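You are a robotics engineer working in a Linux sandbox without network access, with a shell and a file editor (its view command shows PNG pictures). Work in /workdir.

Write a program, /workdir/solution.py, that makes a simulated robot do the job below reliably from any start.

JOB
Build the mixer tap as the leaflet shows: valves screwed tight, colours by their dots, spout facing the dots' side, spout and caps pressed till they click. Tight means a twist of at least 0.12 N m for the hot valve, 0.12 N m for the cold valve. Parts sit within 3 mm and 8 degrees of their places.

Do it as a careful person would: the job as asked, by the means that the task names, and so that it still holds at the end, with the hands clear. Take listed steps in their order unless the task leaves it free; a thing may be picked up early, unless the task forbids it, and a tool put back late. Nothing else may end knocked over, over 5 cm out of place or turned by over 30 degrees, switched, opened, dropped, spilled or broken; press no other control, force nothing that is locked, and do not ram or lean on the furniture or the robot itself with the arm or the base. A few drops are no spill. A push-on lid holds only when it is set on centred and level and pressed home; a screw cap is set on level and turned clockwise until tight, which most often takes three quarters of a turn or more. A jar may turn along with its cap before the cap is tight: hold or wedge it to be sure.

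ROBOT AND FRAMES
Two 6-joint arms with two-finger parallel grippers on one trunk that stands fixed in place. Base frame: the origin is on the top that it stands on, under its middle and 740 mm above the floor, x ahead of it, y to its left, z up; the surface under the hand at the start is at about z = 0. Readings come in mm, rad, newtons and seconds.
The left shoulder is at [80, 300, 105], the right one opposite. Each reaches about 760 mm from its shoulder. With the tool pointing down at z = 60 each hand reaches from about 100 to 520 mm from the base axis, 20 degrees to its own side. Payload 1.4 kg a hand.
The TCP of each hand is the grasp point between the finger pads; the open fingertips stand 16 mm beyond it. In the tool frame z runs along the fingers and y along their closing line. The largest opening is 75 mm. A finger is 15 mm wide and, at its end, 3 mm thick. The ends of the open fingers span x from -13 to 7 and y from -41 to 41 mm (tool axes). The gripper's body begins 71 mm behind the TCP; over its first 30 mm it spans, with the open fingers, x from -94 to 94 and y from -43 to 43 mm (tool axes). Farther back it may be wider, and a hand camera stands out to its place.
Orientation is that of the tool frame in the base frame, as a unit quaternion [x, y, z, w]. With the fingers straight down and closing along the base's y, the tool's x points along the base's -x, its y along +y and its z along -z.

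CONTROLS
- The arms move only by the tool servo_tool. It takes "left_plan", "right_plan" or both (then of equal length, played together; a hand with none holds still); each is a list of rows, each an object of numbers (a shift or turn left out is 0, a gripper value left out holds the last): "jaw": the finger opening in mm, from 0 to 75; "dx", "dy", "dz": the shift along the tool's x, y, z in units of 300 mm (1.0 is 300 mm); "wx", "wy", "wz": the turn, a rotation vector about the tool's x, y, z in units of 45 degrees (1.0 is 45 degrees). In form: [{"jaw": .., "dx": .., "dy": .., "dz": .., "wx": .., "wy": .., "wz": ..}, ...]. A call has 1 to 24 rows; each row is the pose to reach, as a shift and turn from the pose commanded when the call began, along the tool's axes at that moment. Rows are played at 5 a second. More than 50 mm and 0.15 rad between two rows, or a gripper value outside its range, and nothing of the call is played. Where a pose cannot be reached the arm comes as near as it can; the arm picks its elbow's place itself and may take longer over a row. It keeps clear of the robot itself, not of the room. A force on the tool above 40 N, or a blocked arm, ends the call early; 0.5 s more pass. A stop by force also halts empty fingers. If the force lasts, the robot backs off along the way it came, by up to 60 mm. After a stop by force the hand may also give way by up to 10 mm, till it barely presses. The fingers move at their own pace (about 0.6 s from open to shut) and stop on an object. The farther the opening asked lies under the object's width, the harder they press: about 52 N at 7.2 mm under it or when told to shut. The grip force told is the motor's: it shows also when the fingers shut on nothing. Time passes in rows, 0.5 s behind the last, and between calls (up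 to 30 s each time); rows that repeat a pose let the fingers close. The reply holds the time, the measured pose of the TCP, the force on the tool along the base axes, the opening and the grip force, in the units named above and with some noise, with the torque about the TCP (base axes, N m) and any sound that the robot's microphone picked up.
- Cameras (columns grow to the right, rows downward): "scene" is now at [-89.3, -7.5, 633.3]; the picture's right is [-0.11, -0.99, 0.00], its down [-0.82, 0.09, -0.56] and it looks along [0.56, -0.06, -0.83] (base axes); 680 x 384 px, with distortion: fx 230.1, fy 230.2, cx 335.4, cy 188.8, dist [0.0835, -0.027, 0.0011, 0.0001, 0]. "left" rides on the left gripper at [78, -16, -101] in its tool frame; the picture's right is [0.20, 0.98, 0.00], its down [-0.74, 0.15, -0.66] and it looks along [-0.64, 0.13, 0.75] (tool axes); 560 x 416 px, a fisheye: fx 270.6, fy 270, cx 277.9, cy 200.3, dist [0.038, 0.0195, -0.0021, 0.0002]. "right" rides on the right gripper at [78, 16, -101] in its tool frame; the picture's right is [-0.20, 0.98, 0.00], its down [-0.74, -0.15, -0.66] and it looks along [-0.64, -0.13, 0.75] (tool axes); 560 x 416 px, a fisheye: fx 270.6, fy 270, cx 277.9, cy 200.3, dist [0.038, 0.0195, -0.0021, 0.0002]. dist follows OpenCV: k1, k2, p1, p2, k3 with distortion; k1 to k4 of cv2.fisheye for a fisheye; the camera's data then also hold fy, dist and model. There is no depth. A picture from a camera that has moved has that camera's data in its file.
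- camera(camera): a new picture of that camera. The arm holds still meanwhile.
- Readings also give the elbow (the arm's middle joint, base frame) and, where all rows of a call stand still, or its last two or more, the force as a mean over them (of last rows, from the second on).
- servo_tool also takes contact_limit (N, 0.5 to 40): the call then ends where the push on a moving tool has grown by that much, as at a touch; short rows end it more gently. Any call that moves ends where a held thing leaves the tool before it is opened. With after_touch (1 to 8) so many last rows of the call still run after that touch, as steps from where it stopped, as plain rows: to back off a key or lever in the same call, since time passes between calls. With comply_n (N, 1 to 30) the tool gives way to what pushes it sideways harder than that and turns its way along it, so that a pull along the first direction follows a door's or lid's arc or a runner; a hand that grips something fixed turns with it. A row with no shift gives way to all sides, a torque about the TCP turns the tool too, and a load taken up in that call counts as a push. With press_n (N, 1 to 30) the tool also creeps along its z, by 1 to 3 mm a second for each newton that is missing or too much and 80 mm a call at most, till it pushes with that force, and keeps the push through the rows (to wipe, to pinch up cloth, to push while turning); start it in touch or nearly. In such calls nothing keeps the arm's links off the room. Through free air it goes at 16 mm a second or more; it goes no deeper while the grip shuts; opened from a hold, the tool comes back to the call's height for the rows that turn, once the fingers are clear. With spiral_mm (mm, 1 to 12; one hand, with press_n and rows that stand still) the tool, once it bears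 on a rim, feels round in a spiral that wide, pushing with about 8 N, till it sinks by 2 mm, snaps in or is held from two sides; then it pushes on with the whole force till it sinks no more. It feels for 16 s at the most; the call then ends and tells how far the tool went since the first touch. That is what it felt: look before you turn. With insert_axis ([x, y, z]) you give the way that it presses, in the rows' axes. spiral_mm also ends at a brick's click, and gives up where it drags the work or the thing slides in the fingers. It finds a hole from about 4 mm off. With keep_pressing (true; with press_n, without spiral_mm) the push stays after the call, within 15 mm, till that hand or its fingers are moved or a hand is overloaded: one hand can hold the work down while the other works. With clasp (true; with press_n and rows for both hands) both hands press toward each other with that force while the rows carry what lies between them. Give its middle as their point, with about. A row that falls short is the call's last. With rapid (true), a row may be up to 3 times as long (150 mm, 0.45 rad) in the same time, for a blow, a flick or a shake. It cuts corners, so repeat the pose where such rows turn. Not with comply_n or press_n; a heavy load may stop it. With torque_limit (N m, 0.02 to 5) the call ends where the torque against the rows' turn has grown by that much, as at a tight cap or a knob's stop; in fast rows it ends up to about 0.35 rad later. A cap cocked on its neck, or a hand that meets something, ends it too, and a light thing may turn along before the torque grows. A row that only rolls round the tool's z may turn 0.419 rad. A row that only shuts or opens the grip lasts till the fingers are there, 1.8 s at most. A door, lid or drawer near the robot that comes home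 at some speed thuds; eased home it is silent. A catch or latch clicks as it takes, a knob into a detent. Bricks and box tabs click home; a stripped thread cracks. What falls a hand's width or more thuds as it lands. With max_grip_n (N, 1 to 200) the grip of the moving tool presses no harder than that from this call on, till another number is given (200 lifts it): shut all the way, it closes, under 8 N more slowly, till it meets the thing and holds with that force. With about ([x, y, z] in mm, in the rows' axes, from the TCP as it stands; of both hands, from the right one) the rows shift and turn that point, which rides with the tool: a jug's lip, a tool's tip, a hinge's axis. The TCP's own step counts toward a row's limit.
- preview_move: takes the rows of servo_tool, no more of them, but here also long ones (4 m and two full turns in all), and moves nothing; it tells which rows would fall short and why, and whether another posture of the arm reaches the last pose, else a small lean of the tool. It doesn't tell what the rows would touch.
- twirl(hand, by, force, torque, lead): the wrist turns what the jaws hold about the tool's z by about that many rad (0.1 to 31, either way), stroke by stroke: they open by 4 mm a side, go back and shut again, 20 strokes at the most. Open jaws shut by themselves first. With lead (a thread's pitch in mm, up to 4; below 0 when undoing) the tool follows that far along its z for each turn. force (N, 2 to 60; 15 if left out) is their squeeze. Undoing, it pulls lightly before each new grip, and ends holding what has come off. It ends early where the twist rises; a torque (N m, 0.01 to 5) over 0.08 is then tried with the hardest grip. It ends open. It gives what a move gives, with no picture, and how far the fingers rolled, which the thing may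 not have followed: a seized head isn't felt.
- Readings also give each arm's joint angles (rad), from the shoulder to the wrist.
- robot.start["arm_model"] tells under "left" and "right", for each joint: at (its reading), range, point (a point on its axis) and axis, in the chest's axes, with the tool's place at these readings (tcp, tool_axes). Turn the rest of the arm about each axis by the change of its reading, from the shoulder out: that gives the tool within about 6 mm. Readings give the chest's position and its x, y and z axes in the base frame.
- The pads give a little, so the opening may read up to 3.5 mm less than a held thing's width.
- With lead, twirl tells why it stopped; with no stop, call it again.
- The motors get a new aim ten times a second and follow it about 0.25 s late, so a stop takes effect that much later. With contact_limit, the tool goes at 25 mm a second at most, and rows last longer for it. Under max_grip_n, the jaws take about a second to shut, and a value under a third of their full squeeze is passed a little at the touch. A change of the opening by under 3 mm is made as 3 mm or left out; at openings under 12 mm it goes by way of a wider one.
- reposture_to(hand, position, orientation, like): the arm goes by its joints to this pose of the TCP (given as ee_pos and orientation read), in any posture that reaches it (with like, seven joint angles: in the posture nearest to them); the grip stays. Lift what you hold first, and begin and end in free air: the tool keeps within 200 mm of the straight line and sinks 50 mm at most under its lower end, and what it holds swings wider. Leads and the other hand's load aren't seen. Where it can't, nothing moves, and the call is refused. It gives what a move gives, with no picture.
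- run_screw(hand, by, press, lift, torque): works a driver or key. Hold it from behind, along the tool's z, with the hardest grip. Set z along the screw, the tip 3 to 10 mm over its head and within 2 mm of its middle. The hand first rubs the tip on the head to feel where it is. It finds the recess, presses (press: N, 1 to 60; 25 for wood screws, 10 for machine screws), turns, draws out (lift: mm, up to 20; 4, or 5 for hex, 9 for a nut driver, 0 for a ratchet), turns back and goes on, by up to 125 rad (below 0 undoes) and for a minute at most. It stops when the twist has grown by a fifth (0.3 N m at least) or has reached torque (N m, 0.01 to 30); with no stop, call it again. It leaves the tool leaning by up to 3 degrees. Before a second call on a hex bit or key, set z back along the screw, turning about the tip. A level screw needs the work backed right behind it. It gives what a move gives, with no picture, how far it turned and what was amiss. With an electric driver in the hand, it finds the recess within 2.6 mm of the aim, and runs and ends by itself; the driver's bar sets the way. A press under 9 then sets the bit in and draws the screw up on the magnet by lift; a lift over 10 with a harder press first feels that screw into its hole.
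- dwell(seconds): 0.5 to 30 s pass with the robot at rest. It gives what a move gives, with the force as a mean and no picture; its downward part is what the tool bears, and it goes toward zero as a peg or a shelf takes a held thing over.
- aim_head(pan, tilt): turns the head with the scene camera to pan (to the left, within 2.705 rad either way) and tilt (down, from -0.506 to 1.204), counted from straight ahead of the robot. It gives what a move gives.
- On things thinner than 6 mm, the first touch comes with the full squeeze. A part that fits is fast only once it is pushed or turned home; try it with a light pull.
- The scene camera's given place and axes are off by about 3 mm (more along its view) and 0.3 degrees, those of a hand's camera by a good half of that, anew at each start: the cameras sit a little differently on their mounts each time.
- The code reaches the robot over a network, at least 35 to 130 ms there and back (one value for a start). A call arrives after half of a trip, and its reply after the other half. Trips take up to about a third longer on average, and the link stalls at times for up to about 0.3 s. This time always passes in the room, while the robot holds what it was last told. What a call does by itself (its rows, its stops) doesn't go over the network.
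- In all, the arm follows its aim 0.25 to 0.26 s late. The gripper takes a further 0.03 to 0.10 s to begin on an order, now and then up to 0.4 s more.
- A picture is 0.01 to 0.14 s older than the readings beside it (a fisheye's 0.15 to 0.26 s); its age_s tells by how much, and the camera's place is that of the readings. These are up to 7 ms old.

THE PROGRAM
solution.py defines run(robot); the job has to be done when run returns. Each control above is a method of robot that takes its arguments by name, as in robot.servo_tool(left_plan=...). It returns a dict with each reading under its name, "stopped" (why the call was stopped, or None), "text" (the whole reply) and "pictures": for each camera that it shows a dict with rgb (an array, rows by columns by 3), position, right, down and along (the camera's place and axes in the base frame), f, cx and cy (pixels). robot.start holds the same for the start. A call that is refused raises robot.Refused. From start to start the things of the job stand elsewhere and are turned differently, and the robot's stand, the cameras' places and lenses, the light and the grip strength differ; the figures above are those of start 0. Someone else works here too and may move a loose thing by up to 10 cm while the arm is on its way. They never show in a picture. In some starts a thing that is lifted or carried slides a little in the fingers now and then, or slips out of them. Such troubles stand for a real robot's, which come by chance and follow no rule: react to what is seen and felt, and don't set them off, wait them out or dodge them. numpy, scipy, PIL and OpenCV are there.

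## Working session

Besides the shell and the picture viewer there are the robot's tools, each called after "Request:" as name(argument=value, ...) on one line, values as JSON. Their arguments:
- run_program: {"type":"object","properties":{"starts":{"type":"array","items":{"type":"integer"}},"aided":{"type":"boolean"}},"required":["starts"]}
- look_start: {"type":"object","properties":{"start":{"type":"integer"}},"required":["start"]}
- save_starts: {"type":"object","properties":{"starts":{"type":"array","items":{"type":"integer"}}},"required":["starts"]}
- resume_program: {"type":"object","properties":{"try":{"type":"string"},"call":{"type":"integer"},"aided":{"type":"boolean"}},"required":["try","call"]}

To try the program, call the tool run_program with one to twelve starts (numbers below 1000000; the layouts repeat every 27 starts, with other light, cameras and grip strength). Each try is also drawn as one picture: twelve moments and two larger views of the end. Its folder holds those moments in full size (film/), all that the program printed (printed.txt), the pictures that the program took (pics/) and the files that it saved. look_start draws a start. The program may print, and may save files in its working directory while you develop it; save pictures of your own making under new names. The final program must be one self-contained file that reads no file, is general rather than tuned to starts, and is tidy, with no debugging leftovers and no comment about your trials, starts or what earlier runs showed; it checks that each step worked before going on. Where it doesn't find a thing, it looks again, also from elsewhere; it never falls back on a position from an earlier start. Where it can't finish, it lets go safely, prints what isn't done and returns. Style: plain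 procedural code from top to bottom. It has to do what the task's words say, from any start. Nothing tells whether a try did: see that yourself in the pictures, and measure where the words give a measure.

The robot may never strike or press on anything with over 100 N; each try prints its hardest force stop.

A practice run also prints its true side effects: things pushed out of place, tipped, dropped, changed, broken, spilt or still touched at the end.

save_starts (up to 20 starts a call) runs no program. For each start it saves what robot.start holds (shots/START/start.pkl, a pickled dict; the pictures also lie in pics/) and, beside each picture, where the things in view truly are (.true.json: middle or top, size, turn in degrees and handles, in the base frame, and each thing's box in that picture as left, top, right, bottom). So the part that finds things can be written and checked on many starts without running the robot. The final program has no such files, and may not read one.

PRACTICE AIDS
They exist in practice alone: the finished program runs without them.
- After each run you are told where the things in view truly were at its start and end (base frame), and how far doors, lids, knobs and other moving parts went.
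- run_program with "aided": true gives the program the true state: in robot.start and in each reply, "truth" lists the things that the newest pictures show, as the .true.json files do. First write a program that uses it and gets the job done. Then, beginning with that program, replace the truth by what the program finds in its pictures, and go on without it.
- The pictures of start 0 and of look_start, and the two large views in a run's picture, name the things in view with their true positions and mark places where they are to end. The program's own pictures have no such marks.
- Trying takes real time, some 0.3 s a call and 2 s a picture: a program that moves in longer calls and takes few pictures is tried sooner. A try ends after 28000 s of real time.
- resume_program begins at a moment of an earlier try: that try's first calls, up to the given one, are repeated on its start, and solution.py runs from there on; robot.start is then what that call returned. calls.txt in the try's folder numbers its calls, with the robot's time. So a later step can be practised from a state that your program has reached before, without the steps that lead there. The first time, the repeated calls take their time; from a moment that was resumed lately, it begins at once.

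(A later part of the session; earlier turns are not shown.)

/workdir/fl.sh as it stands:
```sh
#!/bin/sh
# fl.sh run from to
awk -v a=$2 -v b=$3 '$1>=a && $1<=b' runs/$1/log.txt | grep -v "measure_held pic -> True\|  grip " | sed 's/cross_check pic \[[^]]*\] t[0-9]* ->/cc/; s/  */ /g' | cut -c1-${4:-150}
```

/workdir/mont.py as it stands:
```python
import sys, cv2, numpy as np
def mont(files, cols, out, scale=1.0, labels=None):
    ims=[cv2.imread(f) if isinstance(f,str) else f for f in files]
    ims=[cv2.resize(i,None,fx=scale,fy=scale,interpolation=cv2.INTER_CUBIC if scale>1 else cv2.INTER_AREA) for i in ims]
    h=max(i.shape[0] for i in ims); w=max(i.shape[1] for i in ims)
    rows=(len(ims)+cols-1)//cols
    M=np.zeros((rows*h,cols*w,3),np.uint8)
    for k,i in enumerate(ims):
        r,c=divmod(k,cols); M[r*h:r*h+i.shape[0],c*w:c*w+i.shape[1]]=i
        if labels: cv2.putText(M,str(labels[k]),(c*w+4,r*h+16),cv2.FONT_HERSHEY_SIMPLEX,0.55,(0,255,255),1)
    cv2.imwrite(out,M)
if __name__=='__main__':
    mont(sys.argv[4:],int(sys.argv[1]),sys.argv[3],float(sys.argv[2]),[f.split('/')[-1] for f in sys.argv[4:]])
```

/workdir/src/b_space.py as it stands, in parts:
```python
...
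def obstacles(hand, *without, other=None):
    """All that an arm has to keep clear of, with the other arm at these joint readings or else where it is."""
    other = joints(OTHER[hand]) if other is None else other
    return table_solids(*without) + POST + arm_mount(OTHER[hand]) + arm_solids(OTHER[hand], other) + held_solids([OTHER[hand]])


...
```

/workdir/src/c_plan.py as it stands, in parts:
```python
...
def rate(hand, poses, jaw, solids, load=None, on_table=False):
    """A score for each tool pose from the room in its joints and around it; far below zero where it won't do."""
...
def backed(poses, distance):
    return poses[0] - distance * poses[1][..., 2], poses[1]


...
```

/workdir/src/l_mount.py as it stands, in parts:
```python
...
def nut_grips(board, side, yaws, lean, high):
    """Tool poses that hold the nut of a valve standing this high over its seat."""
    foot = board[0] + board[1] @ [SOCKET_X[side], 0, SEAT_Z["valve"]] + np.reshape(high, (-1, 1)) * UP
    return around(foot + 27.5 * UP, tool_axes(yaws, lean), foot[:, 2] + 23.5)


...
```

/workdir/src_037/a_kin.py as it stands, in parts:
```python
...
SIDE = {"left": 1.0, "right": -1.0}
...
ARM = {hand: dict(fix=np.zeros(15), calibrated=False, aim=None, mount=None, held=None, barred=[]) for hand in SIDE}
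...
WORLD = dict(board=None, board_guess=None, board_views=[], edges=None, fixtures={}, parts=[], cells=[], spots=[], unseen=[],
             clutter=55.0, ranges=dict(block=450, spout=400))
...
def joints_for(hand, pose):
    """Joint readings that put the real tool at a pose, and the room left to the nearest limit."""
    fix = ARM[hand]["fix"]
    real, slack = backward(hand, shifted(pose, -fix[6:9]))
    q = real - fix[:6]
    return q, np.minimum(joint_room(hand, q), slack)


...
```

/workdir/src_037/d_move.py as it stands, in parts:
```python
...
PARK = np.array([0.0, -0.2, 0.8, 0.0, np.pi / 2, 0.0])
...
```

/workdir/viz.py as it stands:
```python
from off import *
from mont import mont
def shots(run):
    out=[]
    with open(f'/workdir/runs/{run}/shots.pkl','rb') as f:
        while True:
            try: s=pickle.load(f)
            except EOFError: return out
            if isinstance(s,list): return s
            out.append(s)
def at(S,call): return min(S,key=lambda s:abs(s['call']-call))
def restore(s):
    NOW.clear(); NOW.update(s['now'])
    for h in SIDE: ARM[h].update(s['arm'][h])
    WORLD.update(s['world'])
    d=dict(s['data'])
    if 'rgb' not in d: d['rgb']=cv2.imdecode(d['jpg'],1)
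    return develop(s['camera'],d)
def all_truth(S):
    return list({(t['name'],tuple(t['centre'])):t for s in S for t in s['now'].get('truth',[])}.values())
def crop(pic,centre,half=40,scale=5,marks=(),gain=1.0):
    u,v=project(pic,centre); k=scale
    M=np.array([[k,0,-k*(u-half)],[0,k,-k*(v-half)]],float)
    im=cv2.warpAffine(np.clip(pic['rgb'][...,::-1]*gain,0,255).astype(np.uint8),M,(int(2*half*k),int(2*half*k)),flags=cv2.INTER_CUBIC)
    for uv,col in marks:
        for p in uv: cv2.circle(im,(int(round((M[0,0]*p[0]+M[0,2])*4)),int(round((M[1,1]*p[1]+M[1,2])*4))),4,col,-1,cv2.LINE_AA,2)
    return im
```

```bash
cd /workdir; ./fl.sh 041_start16 169 260 190; python3 - <<'E'
from viz import *
S=shots('041_start16'); restore(S[-1]); print(ARM['left']['barred'],ARM['right']['barred'],[ARM[h]['held'] for h in SIDE],[(p['kind'],p['pose'] and p['pose'][0].round(),p['seated']) for p in WORLD['parts']],WORLD['board'][0])
for h in SIDE: ARM[h]['held']=None
yaws=np.radians(np.arange(360,0,-10.))
for hand in SIDE:
  for lean in (0,12,24,36,48):
    tools=nut_grips(WORLD['board'],'cold',yaws,np.radians(lean),2); r=rate(hand,tools,42,obstacles(hand,other=PARK)); b=joints_for(hand,backed(tools,45))[1]
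    print(hand,lean,''.join('#' if x>-2 and y>.03 else '+' if x>-2 else '-' if x>-50 else '.' for x,y in zip(r,b)))
E
```

```text
 169 board fit 0.84/254 [-0.3 0.4 2.3] 
 169 off_seat pic hot valve [368.2 0.6 42. ] t0 -> [-0.43, -0.01] 
 169 screw_down -> True 
 169 put_in_place -> True 
 169 mount -> True 
 169 parts [' spout [646.8 147.2 7.5] t0', ' cover [ 453.7 -170.8 -0.5] t0', ' cover [304.9 133.9 0.3] t0', ' handle [ 538.9 -181.4 -0.5] t0', ' handle [206.7 -95. -0.9] t0', 'cold cap [ 90.
 169 mount valve cold
 169 plan_for [cold valve [208.9 31.1 15.1] t98] cold -> [cold valve [208.9 31.1 15.1] t98, plan left w46 j62 s-2.8 tool [192. 39. 24.7] lean 16 spot [282.4 -39.6 15.9]] 
 169 pick_up cold valve [208.9 31.1 15.1] t98 plan left w46 j62 s-2.8 tool [192. 39. 24.7] lean 16 spot [282.4 -39.6 15.9]
 174 refit pic cold valve [208.9 31.1 15.1] t98 -> True 
 181 lower left [192.3 36.9 25. ] t163 6 [0.2 0.2 1. ] 8 -> True at [191.9 35.6 24.2] F [-1. 0. 1.4] w 61.7
 185 pick_up -> True 
 185 put_down left [282.4 -39.6 15.9] t98
 192 lower left [265.4 -31.8 23.9] t163 -> True at [264.8 -31.9 24.4] F [-2.5 2. 1.2] w 46.8
 194 put_down -> True 
 194 inspect cold valve [282.4 -39.6 15.9] t98
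 199 look_at [249.9 -27.6 11. ] 150 240 cold valve [282.4 -39.6 15.9] t98 -> pic 
 199 inspect -> None 
 199 plan_for [cold valve [280.3 -34.9 15.1] t98] cold -> [cold valve [280.3 -34.9 15.1] t98, plan right w24 j42 s-1.9 tool [253.5 -25.1 21.2] lean 25] 
 199 pick_up cold valve [280.3 -34.9 15.1] t98 plan right w24 j42 s-1.9 tool [253.5 -25.1 21.2] lean 25
 202 refit pic cold valve [280.3 -34.9 15.1] t98 -> True 
 209 lower right [255.2 -25.1 21.4] t154 6 [-0.4 0.2 0.9] 8 -> True at [255.3 -25.2 21.6] F [-1.1 0.2 1.5] w 41.9
 213 pick_up -> True 
 213 put_in_place right cold False
 213 feed right [75. -0. 47.] t0
 218 watch right -> True eye [-10.1 54.4 179.6]
 219 board fit 0.47/68 [ 0.4 -0.7 1.1] foot [73.4 0.1 67.6]
 220 board fit 0.78/73 [-1.1 -0.1 0.5] 
 220 cc False foot [73.4 0.1 67.6] tilt 2.9 true [([515.0, 0.0, 104.0], -120.0, 0)]
 225 lower right [514.2 -7.8 89.7] t106 -> True at [514. -7.4 89.4] F [-0.7 0. 0.2] w 23.9
 228 lower right [514.2 -7.5 74.7] t106 3 -> False at [513.9 -7.2 86.6] F [-6. -5.9 7. ] w 23.9
 230 board fit 0.65/62 [-0.7 0.6 -1. ] foot [75.8 0.4 59.9]
 231 board fit 0.78/64 [-1.1 -0.1 0.8] 
 231 cc False foot [75.8 0.4 59.9] tilt 2.4 true [([515.0, -1.0, 95.0], -120.0, 3)]
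 231 nudge_up
 234 board fit 0.66/60 [-0.6 0.5 0.7] foot [75.7 0.2 68.1]
 235 board fit 0.81/75 [-1. 0. 0.7] 
 235 cc False foot [75.7 0.2 68.1] tilt 1.6 true [([516.0, -1.0, 104.0], -120.0, 2)]
 239 lower right [513.1 -6.9 89.4] t107 -> True at [513. -7.7 89.9] F [0.9 0.8 0.2] w 23.9
 243 lower right [513.1 -6.9 74.4] t107 3 -> False at [513.2 -6.4 85.5] F [-6.2 -6.9 7.7] w 23.9
 244 STOP stopped in row 10 (right hand): it sank and bears again, or is held from two sides; the commanded pose is now the measured one 
 244 PRESS spiral at [513.3 -7.2 74. ] F [-0.7 -1.1 3.3] w 23.9 ['the right tool went since the first touch: [0.2, -0.3, -13.1]', 'stopped in row 10 (right hand): it sank and bears again, or
 246 measure_held pic -> False shift [ 1.5 0.3 -0.4] turn [-0.2 0.9 0.4]
 246 board fit 0.64/59 [-1.1 -0.1 0.2] foot [76.3 2. 45.7]
 247 board fit 0.90/59 [-0.9 0.4 1.1] 
 247 cc True foot [75.7 1.1 45.5] tilt 3.7 true [([515.0, 0.0, 82.0], -121.0, 0)]
 247 feed -> True 
 251 screw_down cold valve [518.2 0.6 42. ] t0
 251 stroke_plan cold -> None 
 251 screw_down -> False 
 251 screw_down cold valve [518.2 0.6 42. ] t0
 251 stroke_plan cold -> None 
 251 screw_down -> False 
 251 put_in_place -> False 
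 251 mount -> False 
 253 cpu 55.084284836
[] [] [None, {'kind': 'valve', 'side': 'cold', 'pose': None, 'seated': False, 'range': np.float64(179.39025726964468), 'lay': (array([280.33, -34.9 ,  15.15]), array([[ 0.12, -0.34, -0.93],
       [-0.05, -0.94,  0.34],
       [-0.99,  0.  , -0.13]])), 'in_hand': (array([24.73,  0.35, 17.28]), array([[-0.29, -0.01, -0.96],
       [ 0.  ,  1.  , -0.01],
       [ 0.96, -0.  , -0.29]])), 'gripped': (array([23.15,  0.  , 17.81]), array([[-0.31,  0.  , -0.95],
       [ 0.  ,  1.  ,  0.  ],
       [ 0.95, -0.  , -0.31]])), 'width': np.float64(24.0), 'in_stand': False}] [('spout', array([647., 147.,   7.]), False), ('cover', array([ 454., -171.,   -1.]), False), ('cover', array([305., 134.,   0.]), False), ('handle', array([ 539., -181.,   -1.]), False), ('valve', array([368.,   1.,  42.]), True), ('handle', array([197., -82.,   0.]), False), ('cap', array([ 91., -42.,   0.]), False), ('cap', array([735.,  -8.,   0.]), False), ('valve', None, False), ('handle', array([300., 275.,   0.]), False)] [443.19   0.61   0.  ]
left 0 ....................................
left 12 ....................................
left 24 ..+#++..............................
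left 36 ..#######.........................##
left 48 ..########.......................###
right 0 ....................................
right 12 ....................................
right 24 ..............................+####+
right 36 .##........................+#######.
right 48 .###......................+########.
```

```bash
cd /workdir; ./fl.sh 041_start4 698 880 175 | grep -v "^ [0-9]* board fit [0-9./]* \[[^]]*\] $"
```

```text
 698 off_seat pic cold cap [286.8 1. 106.5] t0 -> [-0.60, 0.00] 
 698 put_in_place -> True 
 698 mount -> True 
 698 parts [' spout [ 156.6 -143.5 7.5] t0']
 698 mount spout None
 698 plan_for [ spout [ 156.6 -143.5 7.5] t0] None -> [ spout [ 156.6 -143.5 7.5] t0, plan right w18 j44 s-1.0 tool [ 158.4 -150.4 75.4] lean 45] 
 698 pick_up spout [ 156.6 -143.5 7.5] t0 plan right w18 j44 s-1.0 tool [ 158.4 -150.4 75.4] lean 45
 700 refit pic spout [ 153.9 -120.2 8.7] t0 -> True 
 700 pick_up -> False 
 700 plan_for [ spout [ 158.7 -120.7 7.2] t1] None -> [ spout [ 158.7 -120.7 7.2] t1, plan right w18 j44 s-1.1 tool [ 160.1 -122.5 79.3] lean 44] 
 700 pick_up spout [ 158.7 -120.7 7.2] t1 plan right w18 j44 s-1.1 tool [ 160.1 -122.5 79.3] lean 44
 703 refit pic spout [ 158.7 -120.7 7.2] t1 -> False 
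 707 STOP stopped in row 2 (right hand): the force on the tool passed its limit at 45 N (the readings are from after the stop); the commanded pose is now the measured one 
 707 lower right [ 160.1 -122.5 79.3] t135 6 [ 0.4 -0.6 0.7] 8 -> False at [ 183.8 -126.1 101. ] F [1.1 0.5 1.3] w 44.0
 709 pick_up -> False 
 709 plan_for [ spout [ 158.7 -120.7 7.2] t1] None -> [ spout [ 158.7 -120.7 7.2] t1, plan right w18 j44 s-1.0 tool [ 159.4 -122.8 79.3] lean 44] 
 709 pick_up spout [ 158.7 -120.7 7.2] t1 plan right w18 j44 s-1.0 tool [ 159.4 -122.8 79.3] lean 44
 711 refit pic spout [ 158.7 -120.7 7.2] t1 -> False 
 712 STOP stopped in row 5 (right hand): the force on the tool passed its limit at 42 N (the readings are from after the stop); the commanded pose is now the measured one 
 713 STOP None ["right hand out of reach, approached as far as the arm can: row 1 (row 1: the arm can't take that pose from this posture; short by 0.0 mm and 0.052 rad)"]
 714 pick_up -> False 
 714 plan_for [ spout [ 158.7 -120.7 7.2] t1] None -> [ spout [ 158.7 -120.7 7.2] t1, plan right w18 j44 s-0.9 tool [ 160.5 -126.9 75.1] lean 44] 
 714 pick_up spout [ 158.7 -120.7 7.2] t1 plan right w18 j44 s-0.9 tool [ 160.5 -126.9 75.1] lean 44
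 717 refit pic spout [ 158.7 -120.7 7.2] t1 -> True 
 723 lower right [ 162.6 -126.2 76. ] t136 6 [ 0.2 -0.7 0.7] 8 -> True at [ 161.9 -125.4 76.5] F [-0.3 0.1 1.5] w 44.0
 727 pick_up -> True 
 727 put_in_place right None False
 727 feed right [ 0. 0. 43.] t0
 731 watch right -> True eye [170.5 -98.1 273.6]
 732 board fit 0.55/73 [ 0.2 0.7 -1.2] foot [ 2.7 -0.4 78.5]
 733 cc False foot [ 2.7 -0.4 78.5] tilt 1.0 true [([359.0, 17.0, 156.0], -172.0, 1)]
 739 lower right [363.3 -5.5 123.6] t135 -> False at [363.1 -5.5 127.9] F [-1.6 -3.5 6.9] w 15.4
 742 lower right [363.1 -5.2 104.6] t135 3 -> False at [362.8 -5.2 126.5] F [ 0.2 -6.7 19.5] w 15.4
 744 board fit 0.44/49 [-2.3 1.9 -3.7] foot [-1.8 -1.3 65.3]
 745 cc False foot [-1.8 -1.3 65.3] tilt 1.4 true [([361.0, 15.0, 144.0], -172.0, 2)]
 745 nudge_up
 750 board fit 0.50/65 [-0. 1. -1.1] foot [-0.2 -0.7 71. ]
 751 cc False foot [-0.2 -0.7 71. ] tilt 0.6 true [([360.0, 17.0, 149.0], -171.0, 1)]
 755 lower right [363.2 -5.2 123.7] t134 -> False at [363.2 -5. 128.2] F [ 1.3 -1.5 8.1] w 15.4
 758 lower right [363.1 -5.1 104.7] t134 3 -> False at [362.8 -5.2 126.5] F [ 0.9 -6.5 19.6] w 15.4
 760 board fit 0.59/48 [-2.1 2.5 -3.7] foot [-8.5 23.7 57.2]
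 761 cc True foot [-8.9 28.4 60.7] tilt 6.4 true [([361.0, 15.0, 144.0], -171.0, 2)]
 761 nudge_up
 766 board fit 0.58/61 [ 0.8 0.3 -0.6] foot [-8.3 26. 72.3]
 767 cc True foot [-8.6 26.9 73.2] tilt 7.6 true [([360.0, 17.0, 155.0], -170.0, 1)]
 770 board fit 0.63/59 [ 0.4 0. -0.3] foot [-0.1 0.3 67.9]
 771 cc True foot [ 1.2 -3.2 65.2] tilt 3.3 true [([358.0, 36.0, 155.0], -169.0, 8)]
 774 board fit 0.63/59 [ 0.7 0. -0.1] foot [ 0.1 -3.2 69. ]
 775 cc True foot [-1. -0.2 71.1] tilt 2.0 true [([365.0, 33.0, 157.0], -169.0, 11)]
 779 lower right [365.3 14.4 129.4] t127 -> True at [365.7 14. 128.5] F [ 0.2 -0.2 -1. ] w 15.4
 784 lower right [365.2 14.6 110.4] t127 3 -> False at [364.1 15.8 121.1] F [ 2.4 -2.7 11. ] w 15.4
 786 board fit 0.52/43 [-1.4 1.4 -1.9] foot [-3.5 -2. 51.5]
 787 cc True foot [-4.2 2.6 54.1] tilt 4.2 true [([363.0, 35.0, 138.0], -169.0, 9)]
 787 feed -> True 
 789 press_home right
 790 PRESS 10 at [363.9 17.2 121. ] F [ 0.8 -1.6 8.8] w 15.4 ['stops so far: 3, the hardest at 48 N']
 791 PRESS 16 at [363.2 19.4 119.4] F [-0.1 -3.1 13.9] w 15.4 ['stops so far: 3, the hardest at 48 N']
 792 PRESS 23 at [361.5 24.4 117.4] F [-1. -5.1 20.2] w 15.4 ['stops so far: 3, the hardest at 48 N']
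 793 PRESS 29 at [357.8 28. 109.9] F [-1.2 -5.3 25.8] w 15.1 ['stops so far: 3, the hardest at 48 N']
 797 press_home -> False at [359.9 25.8 116.2] F [-5.1 3.3 4.2] w 15.1
 800 off_seat pic spout [361.8 1.1 43. ] t0 -> None 
 805 look_at [361.8 1.1 103. ] 150 220 spout [361.8 1.1 43. ] t0 -> pic 
 805 off_seat pic spout [361.8 1.1 43. ] t0 -> [2.59, -0.08] 
 809 look_at [361.8 1.1 103. ] 200 280 spout [361.8 1.1 43. ] t0 -> pic 
 809 off_seat pic spout [361.8 1.1 43. ] t0 -> None 
 809 press_again spout [361.8 1.1 43. ] t0 2.59
 809 take_again spout [361.8 1.1 43. ] t0 [361.8 1.1 45.6] t0
 823 lower right [360.4 -4. 93.4] t120 6 [ 0. -0.9 0.5] 8 -> True at [360.3 -3.9 92.9] F [-0.6 -0.4 -0.1] w 44.3
 824 take_again -> plan right w18 j44 s-0.8 tool [361.8 -6.5 94.5] lean 59 
 824 press_home right
 825 PRESS 10 at [360. -2.2 89.7] F [-1.7 -8.9 12.3] w 18.4 ['stops so far: 3, the hardest at 48 N']
 827 PRESS 16 at [359.8 -4.4 84.5] F [ -1.4 -14.9 17.9] w 18.4 ['heard: snap', 'stops so far: 3, the hardest at 48 N']
 827 SOUND heard: snap
 829 press_home -> True at [361.2 -5.6 86.4] F [-1.8 0.2 1.9] w 18.4
 831 press_again -> True 
 832 board None None 
 832 off_seat pic spout [361.8 1.1 43. ] t0 -> [-1.01, 0.02] 
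 832 put_in_place -> True 
 832 mount -> True 
 832 square_up spout [361.8 1.1 43. ] t0
 837 look_at [361.8 46.1 153. ] 170 280 spout [361.8 1.1 43. ] t0 -> pic 
 837 off_seat pic spout [361.8 1.1 43. ] t0 [-0.7 -0.5 -0.3 -0.2 0. 0.2 0.3 0.5 0.7] -> [-0.63, 0.25] 
 837 take_again spout [361.8 1.1 43. ] t0 [361.8 1.1 43. ] t0
 850 lower right [359.6 -5.1 91.3] t120 6 [-0.2 -0.8 0.5] 8 -> True at [359.1 -4.9 91.3] F [-0.3 -0.7 0.8] w 44.3
 851 take_again -> plan right w18 j44 s-0.8 tool [359.8 -6.2 91.9] lean 59 
 859 look_at [361.8 46.1 153. ] 170 280 spout [361.8 1.1 43. ] t0 -> pic 
 859 off_seat pic spout [361.8 1.1 43. ] t0 [-0.7 -0.5 -0.3 -0.2 0. 0.2 0.3 0.5 0.7] -> [-9.30, 0.25] 
 859 take_again spout [361.8 1.1 43. ] t0 [361.8 1.1 43. ] t0
 870 lower right [361.8 -4.3 90.5] t120 6 [ 0.2 -0.8 0.5] 8 -> True at [361.9 -4.4 90.2] F [-0.6 -0.3 0.9] w 44.3
 871 take_again -> plan right w18 j44 s-0.8 tool [363.7 -6.3 91.9] lean 59 
 879 look_at [361.8 46.1 153. ] 170 280 spout [361.8 1.1 43. ] t0 -> pic 
 879 off_seat pic spout [361.8 1.1 43. ] t0 [-0.7 -0.5 -0.3 -0.2 0. 0.2 0.3 0.5 0.7] -> [-0.60, 0.23] 
 879 take_again spout [361.8 1.1 43. ] t0 [361.8 1.1 43. ] t0
```

```bash
cd /workdir && wc -l src/*.py && cat src/l_mount.py
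```

```text
   167 src/a_kin.py
   228 src/b_space.py
   266 src/c_plan.py
   128 src/d_move.py
   150 src/e_picture.py
   115 src/f_search.py
   172 src/g_outline.py
    52 src/h_survey.py
   108 src/i_calibrate.py
   213 src/j_find.py
   166 src/k_handle.py
   339 src/l_mount.py
    19 src/z_run.py
  2123 total
# ------------------------------------------------------------------ putting parts in their places

# Offsets for the trials at a seat, along and across the view of the holding hand's camera.
TRIALS = [(0, 0), (0, 0), (0, 0), (-2, 0), (2, 0), (0, 2), (0, -2), (-4.5, 0), (4.5, 0)]
THREAD, PITCH = 5.0, 5.0 / 3
TIGHT = 0.3
CLICKING = ("cap", "spout")
SQUARE = {"handle": np.radians(4), "spout": np.radians(3)}


def board_in(picture):
    """The board as this picture shows it: near the hand that is truer than the calibration."""
    fit = measure_board(picture, False, 0.42)
    return fit["pose"] if fit else WORLD["board"]


def push_down(hand, force, **options):
    down = (read_pose(hand)[1].T @ -UP).tolist()
    send(hand, [ARM[hand]["aim"] or read_pose(hand)] * 10, press_n=force, insert_axis=down, **options)


def ease_off(hand):
    """Gives way till the tool hardly presses any more."""
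    for _ in range(14):
        force = np.array(NOW[hand + "_ft_force"])
        if force[2] > 5 or length(force * FLAT) > 9:
            nudge(hand, unit(force) * min(0.4 * length(force), 6))


def watch(hand):
    """Brings the free hand to where its camera sees the held part across the holding hand's line of sight."""
    other, foot = OTHER[hand], held_pose(hand)[0]
    views = [view_options(other, foot + 4 * UP, near, far, openness=10) for near, far in ((140, 300), (300, 600))]
    q, score = (np.concatenate(values) for values in zip(*views))
    if not (ARM[other]["calibrated"] and len(q)):
        return False
    across = length(np.cross(unit(foot - true_camera(other, q)[0]), unit(foot - true_camera(hand, joints(hand))[0])))
    lowered = moved(arm_solids(hand, joints(hand)), (-30 * UP, np.eye(3)))
    score = np.where((across > 0.55) & (clearance(other, q, 75, lowered)[:, 1] > 14), score + 5 * across, -99)
    return any(score[k] > -50 and travel(other, q[k], 75) for k in np.argsort(-score)[:2])


def cross_check(picture, board):
    """Measures with the other hand's camera what this picture tells poorly: how far off the held part is, and its tilt."""
    hand = picture["camera"]
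    part, second = ARM[hand]["held"], photograph(OTHER[hand])
    over = chain(board_in(second), inverse(board))
    pose, axes = chain(over, held_pose(hand)), turn_onto(UP, held_pose(hand)[0] - picture["eye"])
    fit = seek_outline(second, part["kind"], part["side"], pose, doubt(pose, pose[0], [0.7, 0.7, 5], 2, axes), table_solids(), 12)
    if fit["share"] > LEAST_SHARE[part["kind"]] and fit["support"] > 8 and fit["strain"] < 16:
        part["in_hand"] = part["gripped"] = chain(inverse(tool_pose(hand)), chain(inverse(over), fit["pose"]))
        return True
    return False


def feed(hand, seat):
    """Feeds the held part past the mouth of its seat, which is given in the board's frame. True if it shows there."""
    part = ARM[hand]["held"]
    kind, entry, watched = part["kind"], ENTRY_Z[part["kind"]], False

    def tool_at(board, z):
        return chain(chain(board, (seat[0] * FLAT + z * UP, seat[1])), inverse(part["in_hand"]))

    def look():
        picture = photograph(hand)
        seen, board = measure_held(picture), board_in(picture)
        seen = watched and cross_check(picture, board) or seen
        return board, seen, unit((held_pose(hand)[0] - picture["eye"]) * FLAT)

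    if not (reach(hand, tool_at(WORLD["board"], entry + HOVER + 3)) and holding(hand)):
        return False
    for trial, (along, across) in enumerate(TRIALS):
        if trial % 3 == 0 and kind != "cover":
            watched = watch(hand)
        for _ in range(3):
            board, _, sight = look()
            aside = along * sight + across * np.cross(UP, sight)
            off, R = chain(inverse(tool_pose(hand)), shifted(tool_at(board, entry + HOVER), aside))
            if length(turn_vector(R)) > 0.17:
                return False
            settle(hand, shifted(tool_at(board, entry + HOVER), aside), 1)
            if length(off @ tool_pose(hand)[1].T * FLAT) < 2:
                break
        lower(hand, shifted(tool_at(board, entry - 1), aside), patience=4.5)
        if not lower(hand, tool_at(board, seat[0][2] - 2), 3, patience=6, guided=True) and kind == "valve" and trial:
            push_down(hand, 10, spiral_mm=4)
        if not holding(hand):
            return False
        board = look()[0]
        foot = chain(inverse(board), held_pose(hand))[0]
        if foot[2] < PAST[kind] and length((foot - seat[0]) * FLAT) < 6:
            return True
        nudge(hand, (entry + HOVER - foot[2]) * UP)
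        settle(hand, shifted(tool_pose(hand), (entry + HOVER + 3 - held_pose(hand)[0][2]) * UP), 2)
    return False


def press_home(hand):
    """Pushes the held part down, harder each time, till there is a click. Then takes the push off.

    The soft joints turn some of the push sideways, so the hand gives way to that."""
    NOW["heard"], start = "", tool_pose(hand)[0]
    for force in (10, 16, 23, 29, None, None, None):
        stopped = push_down(hand, force) if force else not nudge(hand, -2.5 * UP)
        clicked = "snap" in NOW["heard"] or "click" in NOW["heard"]
        if clicked or stopped or length((tool_pose(hand)[0] - start) * [2, 2, 1]) > 28:
            break
        sideways = np.array(NOW[hand + "_ft_force"]) * FLAT
        if length(sideways) > 7:
            nudge(hand, 0.5 * sideways)
    ease_off(hand)
    return clicked


def release(plan):
    set_jaw(plan["hand"], plan["jaw"])
    slide(plan["hand"], backed(tool_pose(plan["hand"]), BACK_OFF), fresh=True)


def take_again(part, pose):
    """Takes a fresh hold of a part that stands on the board at this pose. Returns the grasp, or None."""
    kind = part["kind"]
    plans = [pick for hand in working_hands() for pick in picks(hand, part, pose, obstacles(hand, part, other=PARK))]
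    plan = max(plans, key=lambda pick: pick["score"] - 8 * pick["tool"][1][2, 2] * (kind != "spout") + RANDOM.random() / 2, default=None)
    hand = plan and plan["hand"]
    if not (plan and park(OTHER[hand]) and reach(hand, backed(plan["tool"], BACK_OFF), plan["jaw"])):
        return None
    tool = chain(board_in(photograph(hand)), chain(inverse(WORLD["board"]), plan["tool"]))
    if close_in(hand, tool) and abs(set_jaw(hand, 0, GRIP[kind]) - plan["width"]) < 5:
        return plan
    release(plan)
    return None


def press_again(part, high):
    """Presses a part home that stands this high over its seat. True if it clicked."""
    plan, clicked = take_again(part, shifted(part["pose"], high * UP)), False
    if plan:
        if part["kind"] in CLICKING:
            clicked = press_home(plan["hand"])
        else:
            push_down(plan["hand"], 10, spiral_mm=3)
            ease_off(plan["hand"])
        release(plan)
    return clicked


def off_seat(picture, part, turns=(0,)):
    """How far over its seat a picture shows a part, and how far turned; None if it doesn't show there."""
    kind, board = part["kind"], board_in(picture)
    seat = chain(board, chain(inverse(WORLD["board"]), part["pose"]))
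    others = table_solids(part, WORLD["board"]) + moved(SOLIDS["board"], board)
    cov = doubt(seat, seat[0], [0.4, 0.4, 5], [0.5, 0.5, 5])
    fits = [seek_outline(picture, kind, part["side"], (seat[0], rot(2, angle) @ seat[1]), cov, others, 14) for angle in turns]
    fit = max(fits, key=lambda fit: fit["merit"])
    if fit["share"] < LEAST_SHARE[kind]:
        return None
    return (fit["pose"][0] - seat[0])[2], yaw_of(fit["pose"][1] @ seat[1].T)


def checked_height(hand, part):
    """How far over its seat a part stands, as this hand or else a view from elsewhere shows it; None if it isn't there."""
    seen = off_seat(photograph(hand), part)
    for near, far in ((150, 220), (200, 280)):
        if seen is None or seen[0] > 2.5:
            picture = look_at(middle(part["kind"], part["pose"]), near, far, part)
            seen = picture and off_seat(picture, part) or seen
    return seen and seen[0]


def square_up(part):
    """Looks at a mounted handle or spout, and turns it back if it doesn't stand square to the board.

    The hand turns farther each time, since the joints' play takes up some of it."""
    foot, axes = part["pose"]
    top = foot + (axes @ [0, -45, 110] if part["kind"] == "spout" else 10 * UP)
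    play = 0
    for _ in range(5):
        picture = look_at(top, 170, 280, part)
        seen = picture and off_seat(picture, part, np.radians(np.arange(-40, 41, 10)))
        if seen and abs(seen[1]) < SQUARE[part["kind"]]:
            return
        plan = seen and take_again(part, (foot, rot(2, seen[1]) @ axes))
        if plan:
            play += np.radians(3)
            back = rot(2, -seen[1] - np.sign(seen[1]) * play)
            slide(plan["hand"], chain((foot - back @ foot, back), tool_pose(plan["hand"])), fresh=True)
            release(plan)


def nut_grips(board, side, yaws, lean, high):
    """Tool poses that hold the nut of a valve standing this high over its seat."""
    foot = board[0] + board[1] @ [SOCKET_X[side], 0, SEAT_Z["valve"]] + np.reshape(high, (-1, 1)) * UP
    return around(foot + 27.5 * UP, tool_axes(yaws, lean), foot[:, 2] + 23.5)


def stroke_plan(side):
    """The hand, lean, first heading and sweep that turn a valve farthest at one go."""
    yaws, options = np.radians(np.arange(360, -360, -5.0)), []
    for hand in SIDE:
        solids = obstacles(hand, other=PARK)
        for lean in np.radians([0, 12, 24, 36, 48, -12]):
            tools = nut_grips(WORLD["board"], side, yaws, lean, 2)
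            good = (rate(hand, tools, 42, solids) > -2) & (joints_for(hand, backed(tools, BACK_OFF))[1] > 0.03)
            run = 0
            for yaw, usable_here in zip(yaws, good & ARM[hand]["calibrated"]):
                run = run + 1 if usable_here else 0
                sweep = np.radians(5 * (run - 1))
                options.append((min(sweep, 3.7) - 2.5 * abs(lean) + 0.1 * sweep, hand, lean, yaw + sweep, sweep))
    best = max(option for option in options if option[4] > 0.5 or option is options[0])
    return best[1:] if best[4] > 0.5 else None


def screw_down(part):
    """Turns a valve clockwise, stroke by stroke, till it twice resists with a firm twist and shows at its seat."""
    side, plan = part["side"], stroke_plan(part["side"])
    if not plan:
        return False
    hand, lean, first, sweep = plan
    board, turned, tight = WORLD["board"], 0.0, False

    def grips(yaws, turns):
        return nut_grips(board, side, np.atleast_1d(yaws), lean, np.maximum(THREAD - PITCH * turns / (2 * np.pi) - 0.5, 0))

    def swing(start, end, turns, **options):
        yaws = np.linspace(start, end, int(abs(end - start) / 0.135) + 2)[1:]
        poses = zip(*grips(yaws, turns + max(start - end, 0) * np.linspace(0, 1, len(yaws))))
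        return send(hand, [as_read(hand, pose) for pose in poses], **options)

    if not (park(OTHER[hand]) and reach(hand, backed(some(grips(first, 0), 0), BACK_OFF), 42)):
        return False
    board, yaw = board_in(photograph(hand)), first
    while turned < 5 * 2 * np.pi and not tight:
        if not settle(hand, some(grips(yaw, turned), 0), 1) or not 19 < set_jaw(hand, 0, 30) < 27:
            break
        stops, end = 0, max(first - sweep + 0.3, yaw - np.pi)
        while stops < 2 and yaw > end + 0.1:
            before = tool_pose(hand)[1]
            free = swing(yaw, end, turned, torque_limit=TIGHT)
            gone = yaw - end if free else -turn_vector(tool_pose(hand)[1] @ before.T)[2]
            stops = 0 if free else stops + 1 if gone < 0.35 else 1
            yaw, turned = yaw - gone, turned + gone
            end = min(end, yaw - 0.3) if stops == 1 else end
        tight = stops == 2
        set_jaw(hand, 42)
        if not tight:
            back = yaw + np.pi / 3 * np.floor((first - yaw) / (np.pi / 3) + 0.01)
            swing(yaw, back, turned, fresh=True)
            yaw = back
    set_jaw(hand, 42)
    slide(hand, backed(tool_pose(hand), BACK_OFF), fresh=True)
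    high = checked_height(hand, part)
    return tight and high is not None and high < 2.5


def see_home(hand, part, fast):
    """Checks that a part is down on its seat, and presses it again till it is. fast: it needs no more clicking."""
    for _ in range(4):
        high = checked_height(hand, part)
        if high is None and not (fast and part["kind"] in CLICKING):
            forget(part)
            part["seated"] = False
            search_again(part["pose"][0] * FLAT)
            return False
        if fast and (high is None or high < 2.5):
            return True
        fast = press_again(part, max(high, 1.5)) or fast
    return False


def put_in_place(hand, side, loosely):
    """Takes the held part to its seat and, unless it is only to stand there loosely, makes it fast and checks it."""
    part = ARM[hand]["held"]
    kind = part["kind"]
    for _ in range(3):
        score, seat = best_seat(hand, kind, side, part["in_hand"], part["width"], obstacles(hand))
        fed = score > -50 and feed(hand, chain(inverse(WORLD["board"]), seat))
        park(OTHER[hand])
        if fed or not ARM[hand]["held"]:
            break
    if not fed:
        return False
    fast = kind not in CLICKING or not loosely and press_home(hand)
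    ease_off(hand)
    part["seated"] = True
    let_go(hand, seat)
    if kind == "valve":
        part["pose"] = shifted(seat, -THREAD * UP)
        return screw_down(part) or screw_down(part)
    return loosely or see_home(hand, part, fast)


def plan_for(parts, side):
    """The part to take next and how: straight to its seat, by way of a better spot, or first dragged out of a tight place."""
    tight = []
    for planner in (lambda part: direct_plan(part, part["pose"], side), lambda part: detour_plan(part, side),
                    lambda part: drag_plan(part) if part["kind"] in CROWN else swing_plan(part) if tilt_of(part["pose"][1]) > 1 else None):
        plans = [(part, plan) for part in parts for plan in [planner(part)] if plan]
        for part, plan in sorted(plans, key=lambda pair: -pair[1]["score"]):
            if plan["gain"] > 0.3 if "gain" in plan else plan["score"] > -3.3 or "spot" in plan and plan["ease"] > -2.6:
                return part, plan
            tight.append((part, plan))
    return tight[0] if tight else (None, None)


def mount(kind, side, loosely=False):
    """Finds a part of this kind and gets it to its seat, trying again after whatever goes amiss on the way.

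    Where the spout on its stand bars the way to a part, it waits loosely in its socket till its turn comes."""
    for part in WORLD["parts"]:
        if kind == part["kind"] == "spout" and part["seated"]:
            return press_again(part, 1.5) or see_home(working_hands()[0], part, False)
    for _ in range(14):
        parts = find_parts(kind, side, 1)
        if not parts:
            return False
        part, plan = plan_for(parts, side)
        if not plan or plan.get("gain", 9) < 0.6:
            spouts = [spout for spout in loose_parts("spout") if spout is not parts[0] and length(spout["pose"][0] - parts[0]["pose"][0]) < 250]
            if spouts and mount("spout", None, True):
                continue
        if not plan:
            return False
        hand, part["lay"] = plan["hand"], part["pose"]
        if "way" in plan:
            drag(part, plan)
            continue
        if not pick_up(part, plan):
            continue
        if "spot" in plan:
            put_down(hand, plan["spot"])
        else:
            done = put_in_place(hand, side, loosely)
            if part["seated"]:
                return done
        set_aside(hand)
    return False
```

```bash
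cd /workdir && cat src/k_handle.py src/z_run.py
```

```text
# ------------------------------------------------------------------ taking up and letting go

GRIP = {"valve": 200, "cover": 30, "handle": 200, "cap": 200, "spout": 200}
PRESS = 4


def refit(picture, part):
    """Measures a loose part anew where it is expected. False if it doesn't show there."""
    kind, pose = part["kind"], part["pose"]
    cov = doubt(pose, middle(kind, pose), [6, 6, 2], [3, 3, 5] if kind == "valve" else [1, 1, 2 if kind == "spout" else 5])
    fit = seek_outline(picture, kind, part["side"], pose, cov, table_solids(part), 20, 4)
    if fit["share"] > LEAST_SHARE[kind] and fit["support"] > 15:
        part["pose"] = fit["pose"]
        return True
    return False


def measure_held(picture):
    """Measures how the held part sits in the fingers, allowing for a slide if it isn't where it was."""
    hand = picture["camera"]
    held, tool = ARM[hand]["held"], true_pose(hand, picture["q"])
    pose = chain(tool, held["gripped"])
    for scale, reach in ((1, 8), (3, 24)):
        cov = doubt(pose, tool[0] + tool[1] @ PAD, [2 * scale, 0.6, 2 * scale], [1.5, 2.5 * scale, 1.5], tool[1])
        fit = seek_outline(picture, held["kind"], held["side"], pose, cov, table_solids(), reach)
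        if fit["share"] > LEAST_SHARE[held["kind"]] and fit["strain"] < 16:
            in_hand = chain(inverse(tool), fit["pose"])
            held.update(in_hand=in_hand, gripped=in_hand if scale > 1 else held["gripped"])
            return True
    return False


def holding(hand):
    """Whether the part is still between the fingers. If it isn't, it will be searched for under the hand."""
    held = ARM[hand]["held"]
    if held and set_jaw(hand, 0, GRIP[held["kind"]]) < 3:
        ARM[hand]["held"] = None
        forget(held)
        search_again(tool_pose(hand)[0] * FLAT)
    return ARM[hand]["held"] is not None


def still_there(part, hand):
    """Looks once more before a part is touched, and measures it anew if it shows well enough for that."""
    picture, before = photograph(hand), part["pose"]
    note_fixtures(picture)
    shown = in_view(picture, load_balls(part["kind"], before)[:, :3], 400).mean() > 0.45
    there = (part.get("in_stand") or shown) and refit(picture, part) or part.get("in_stand") or not shown
    found = part["pose"]
    note_parts(picture)
    if there:
        part["pose"] = found
    else:
        part["range"] = 999
        search_again(before[0])
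    return there and any(part is other for other in WORLD["parts"])


def close_in(hand, tool):
    """Brings the open fingers to a grasp along their own direction. False if something holds them off."""
    return settle(hand, backed(tool, 22), 1) and (lower(hand, tool, 6, -tool[1][:, 2], 8) or length(tool_pose(hand)[0] - tool[0]) < 4)


def pick_up(part, plan):
    """Goes near a part, looks again, and takes it if it is still there. True when it is in the hand."""
    hand, kind, planned = plan["hand"], part["kind"], part["pose"]
    if not (park(OTHER[hand]) and reach(hand, backed(plan["tool"], plan["back"]), plan["jaw"]) and still_there(part, hand)):
        return False
    found = part["pose"]
    tool = chain(found, chain(inverse(planned), plan["tool"]))
    q, room = joints_for(hand, tool)
    if (length(tool[0] - plan["tool"][0]) > 14 or length(turn_vector(found[1] @ planned[1].T)) > 0.25 or room < 0
            or clearance(hand, q, plan["jaw"], obstacles(hand))[0, 1] < -1):
        return False
    if close_in(hand, tool):
        narrowest, widest = (4, 50) if "spot" in plan else (plan["width"] - 6, plan["width"] + 4)
        if narrowest < set_jaw(hand, 0, GRIP[kind]) < widest or abs(opening(hand) - plan["width"]) < 4:
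            part.update(pose=None, in_hand=plan["in_hand"], gripped=plan["in_hand"],
                        width=max(plan["width"], opening(hand)), in_stand=False)
            ARM[hand]["held"] = part
            slide(hand, shifted(tool, plan["lift"] * UP), step=6)
            if holding(hand):
                measure_held(photograph(hand))
            return ARM[hand]["held"] is not None
    ARM[hand]["barred"].append(q)
    set_jaw(hand, plan["jaw"])
    slide(hand, backed(tool, plan["back"]), fresh=True)
    part["range"] = 0 if part.get("in_stand") else 999
    return False


def drag(part, plan):
    """Goes near a part, looks again, sets the shut fingertips down lightly and draws them along the planned way."""
    hand, planned = plan["hand"], part["pose"]
    if not (park(OTHER[hand]) and reach(hand, shifted(plan["tool"], 26 * UP), 0) and still_there(part, hand)):
        return
    shift = chain(part["pose"], chain(inverse(planned), plan["tool"]))[0] - plan["tool"][0]
    tool = shifted(plan["tool"], shift)
    if length(shift) < 12 and settle(hand, shifted(tool, 8 * UP), 1):
        lower(hand, tool, patience=9)
        going = bear_down(hand, PRESS, np.zeros(3))
        for step in np.diff(plan["way"], axis=0):
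            going = going and tool_pose(hand)[0][2] > tool[0][2] - 9 and bear_down(hand, PRESS, step)
        part["pose"] = plan["end"] if going else part["pose"]
    nudge(hand, 15 * UP, 8)
    slide(hand, shifted(tool_pose(hand), 15 * UP), fresh=True)
    part["range"] = 999


def let_go(hand, pose):
    """Opens the fingers and draws them back from the part, which now lies at this pose."""
    part, tool = ARM[hand]["held"], tool_pose(hand)
    set_jaw(hand, min(opening(hand) + 14, part["width"] + 12))
    ARM[hand]["held"] = None
    part["pose"] = pose
    slide(hand, backed(tool, 25), step=8, fresh=True)


def lower(hand, pose, step=3.0, up=UP, patience=3.5, guided=False):
    """Lowers the tool to a pose in short steps; False if it is held up. Unless guided, it is steered at each step."""
    lag = 0
    while lag < patience:
        above = (tool_pose(hand)[0] - pose[0]) @ up
        if above < 0.6:
            return True
        down = min(above, step)
        if not (nudge(hand, -down * up) if guided else slide(hand, shifted(pose, (above - down) * up), fresh=True)):
            return False
        lag = max(0, lag + max(down, 1.5) - above + (tool_pose(hand)[0] - pose[0]) @ up)
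    return False


def put_down(hand, spot):
    """Lays the held part on a spot of the table."""
    part = ARM[hand]["held"]
    tool = chain(spot, inverse(part["gripped"]))
    if not (reach(hand, shifted(tool, 30 * UP)) and holding(hand)):
        return False
    picture = photograph(hand)
    measure_held(picture)
    note_parts(picture)
    balls = load_balls(part["kind"], chain(tool, part["in_hand"]))
    if min((solid_distance(shape, balls[:, :3]) - balls[:, 3]).min() for shape in table_solids()) < 8:
        return False
    tool = shifted(tool, (0.5 - (balls[:, 2] - balls[:, 3]).min() * (part["kind"] == "valve")
                          - chain(tool, part["in_hand"])[0][2] * (part["kind"] != "valve")) * UP)
    settle(hand, shifted(tool, 8 * UP), 2)
    lower(hand, tool)
    let_go(hand, spot)
    part["range"] = 999
    return True


def set_aside(hand):
    """Lays the held part on the nearest bare spot where it can be let go, as it lay when it was taken."""
    for _ in range(4):
        if not holding(hand):
            return
        part = ARM[hand]["held"]
        poses = spot_poses(part["kind"], part["lay"])
        score = rate_places(hand, part["kind"], part["gripped"], part["width"], poses, 30, obstacles(hand), True)
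        score -= length(poses[0] - tool_pose(hand)[0]) / 300 + RANDOM.random(len(score)) / 3
        if score.max() > -50 and put_down(hand, some(poses, score.argmax())):
            return


def run(robot):
    NOW.update(robot.start, robot=robot)
    note_mounts(robot.start)
    for hand in SIDE:
        raise_arm(hand)
    left_over = list(STEPS)
    if survey_station() and survey_parts():
        while left_over and mount(*left_over[0]):
            left_over.pop(0)
        for part in WORLD["parts"] if not left_over else ():
            if part["seated"] and part["kind"] in SQUARE:
                square_up(part)
        for hand in SIDE:
            set_aside(hand)
            park(hand)
    if left_over:
        print("Not done:", ", ".join(f"{side} {kind}" if side else kind for kind, side in left_over))
    else:
        print("The tap is built.")
```

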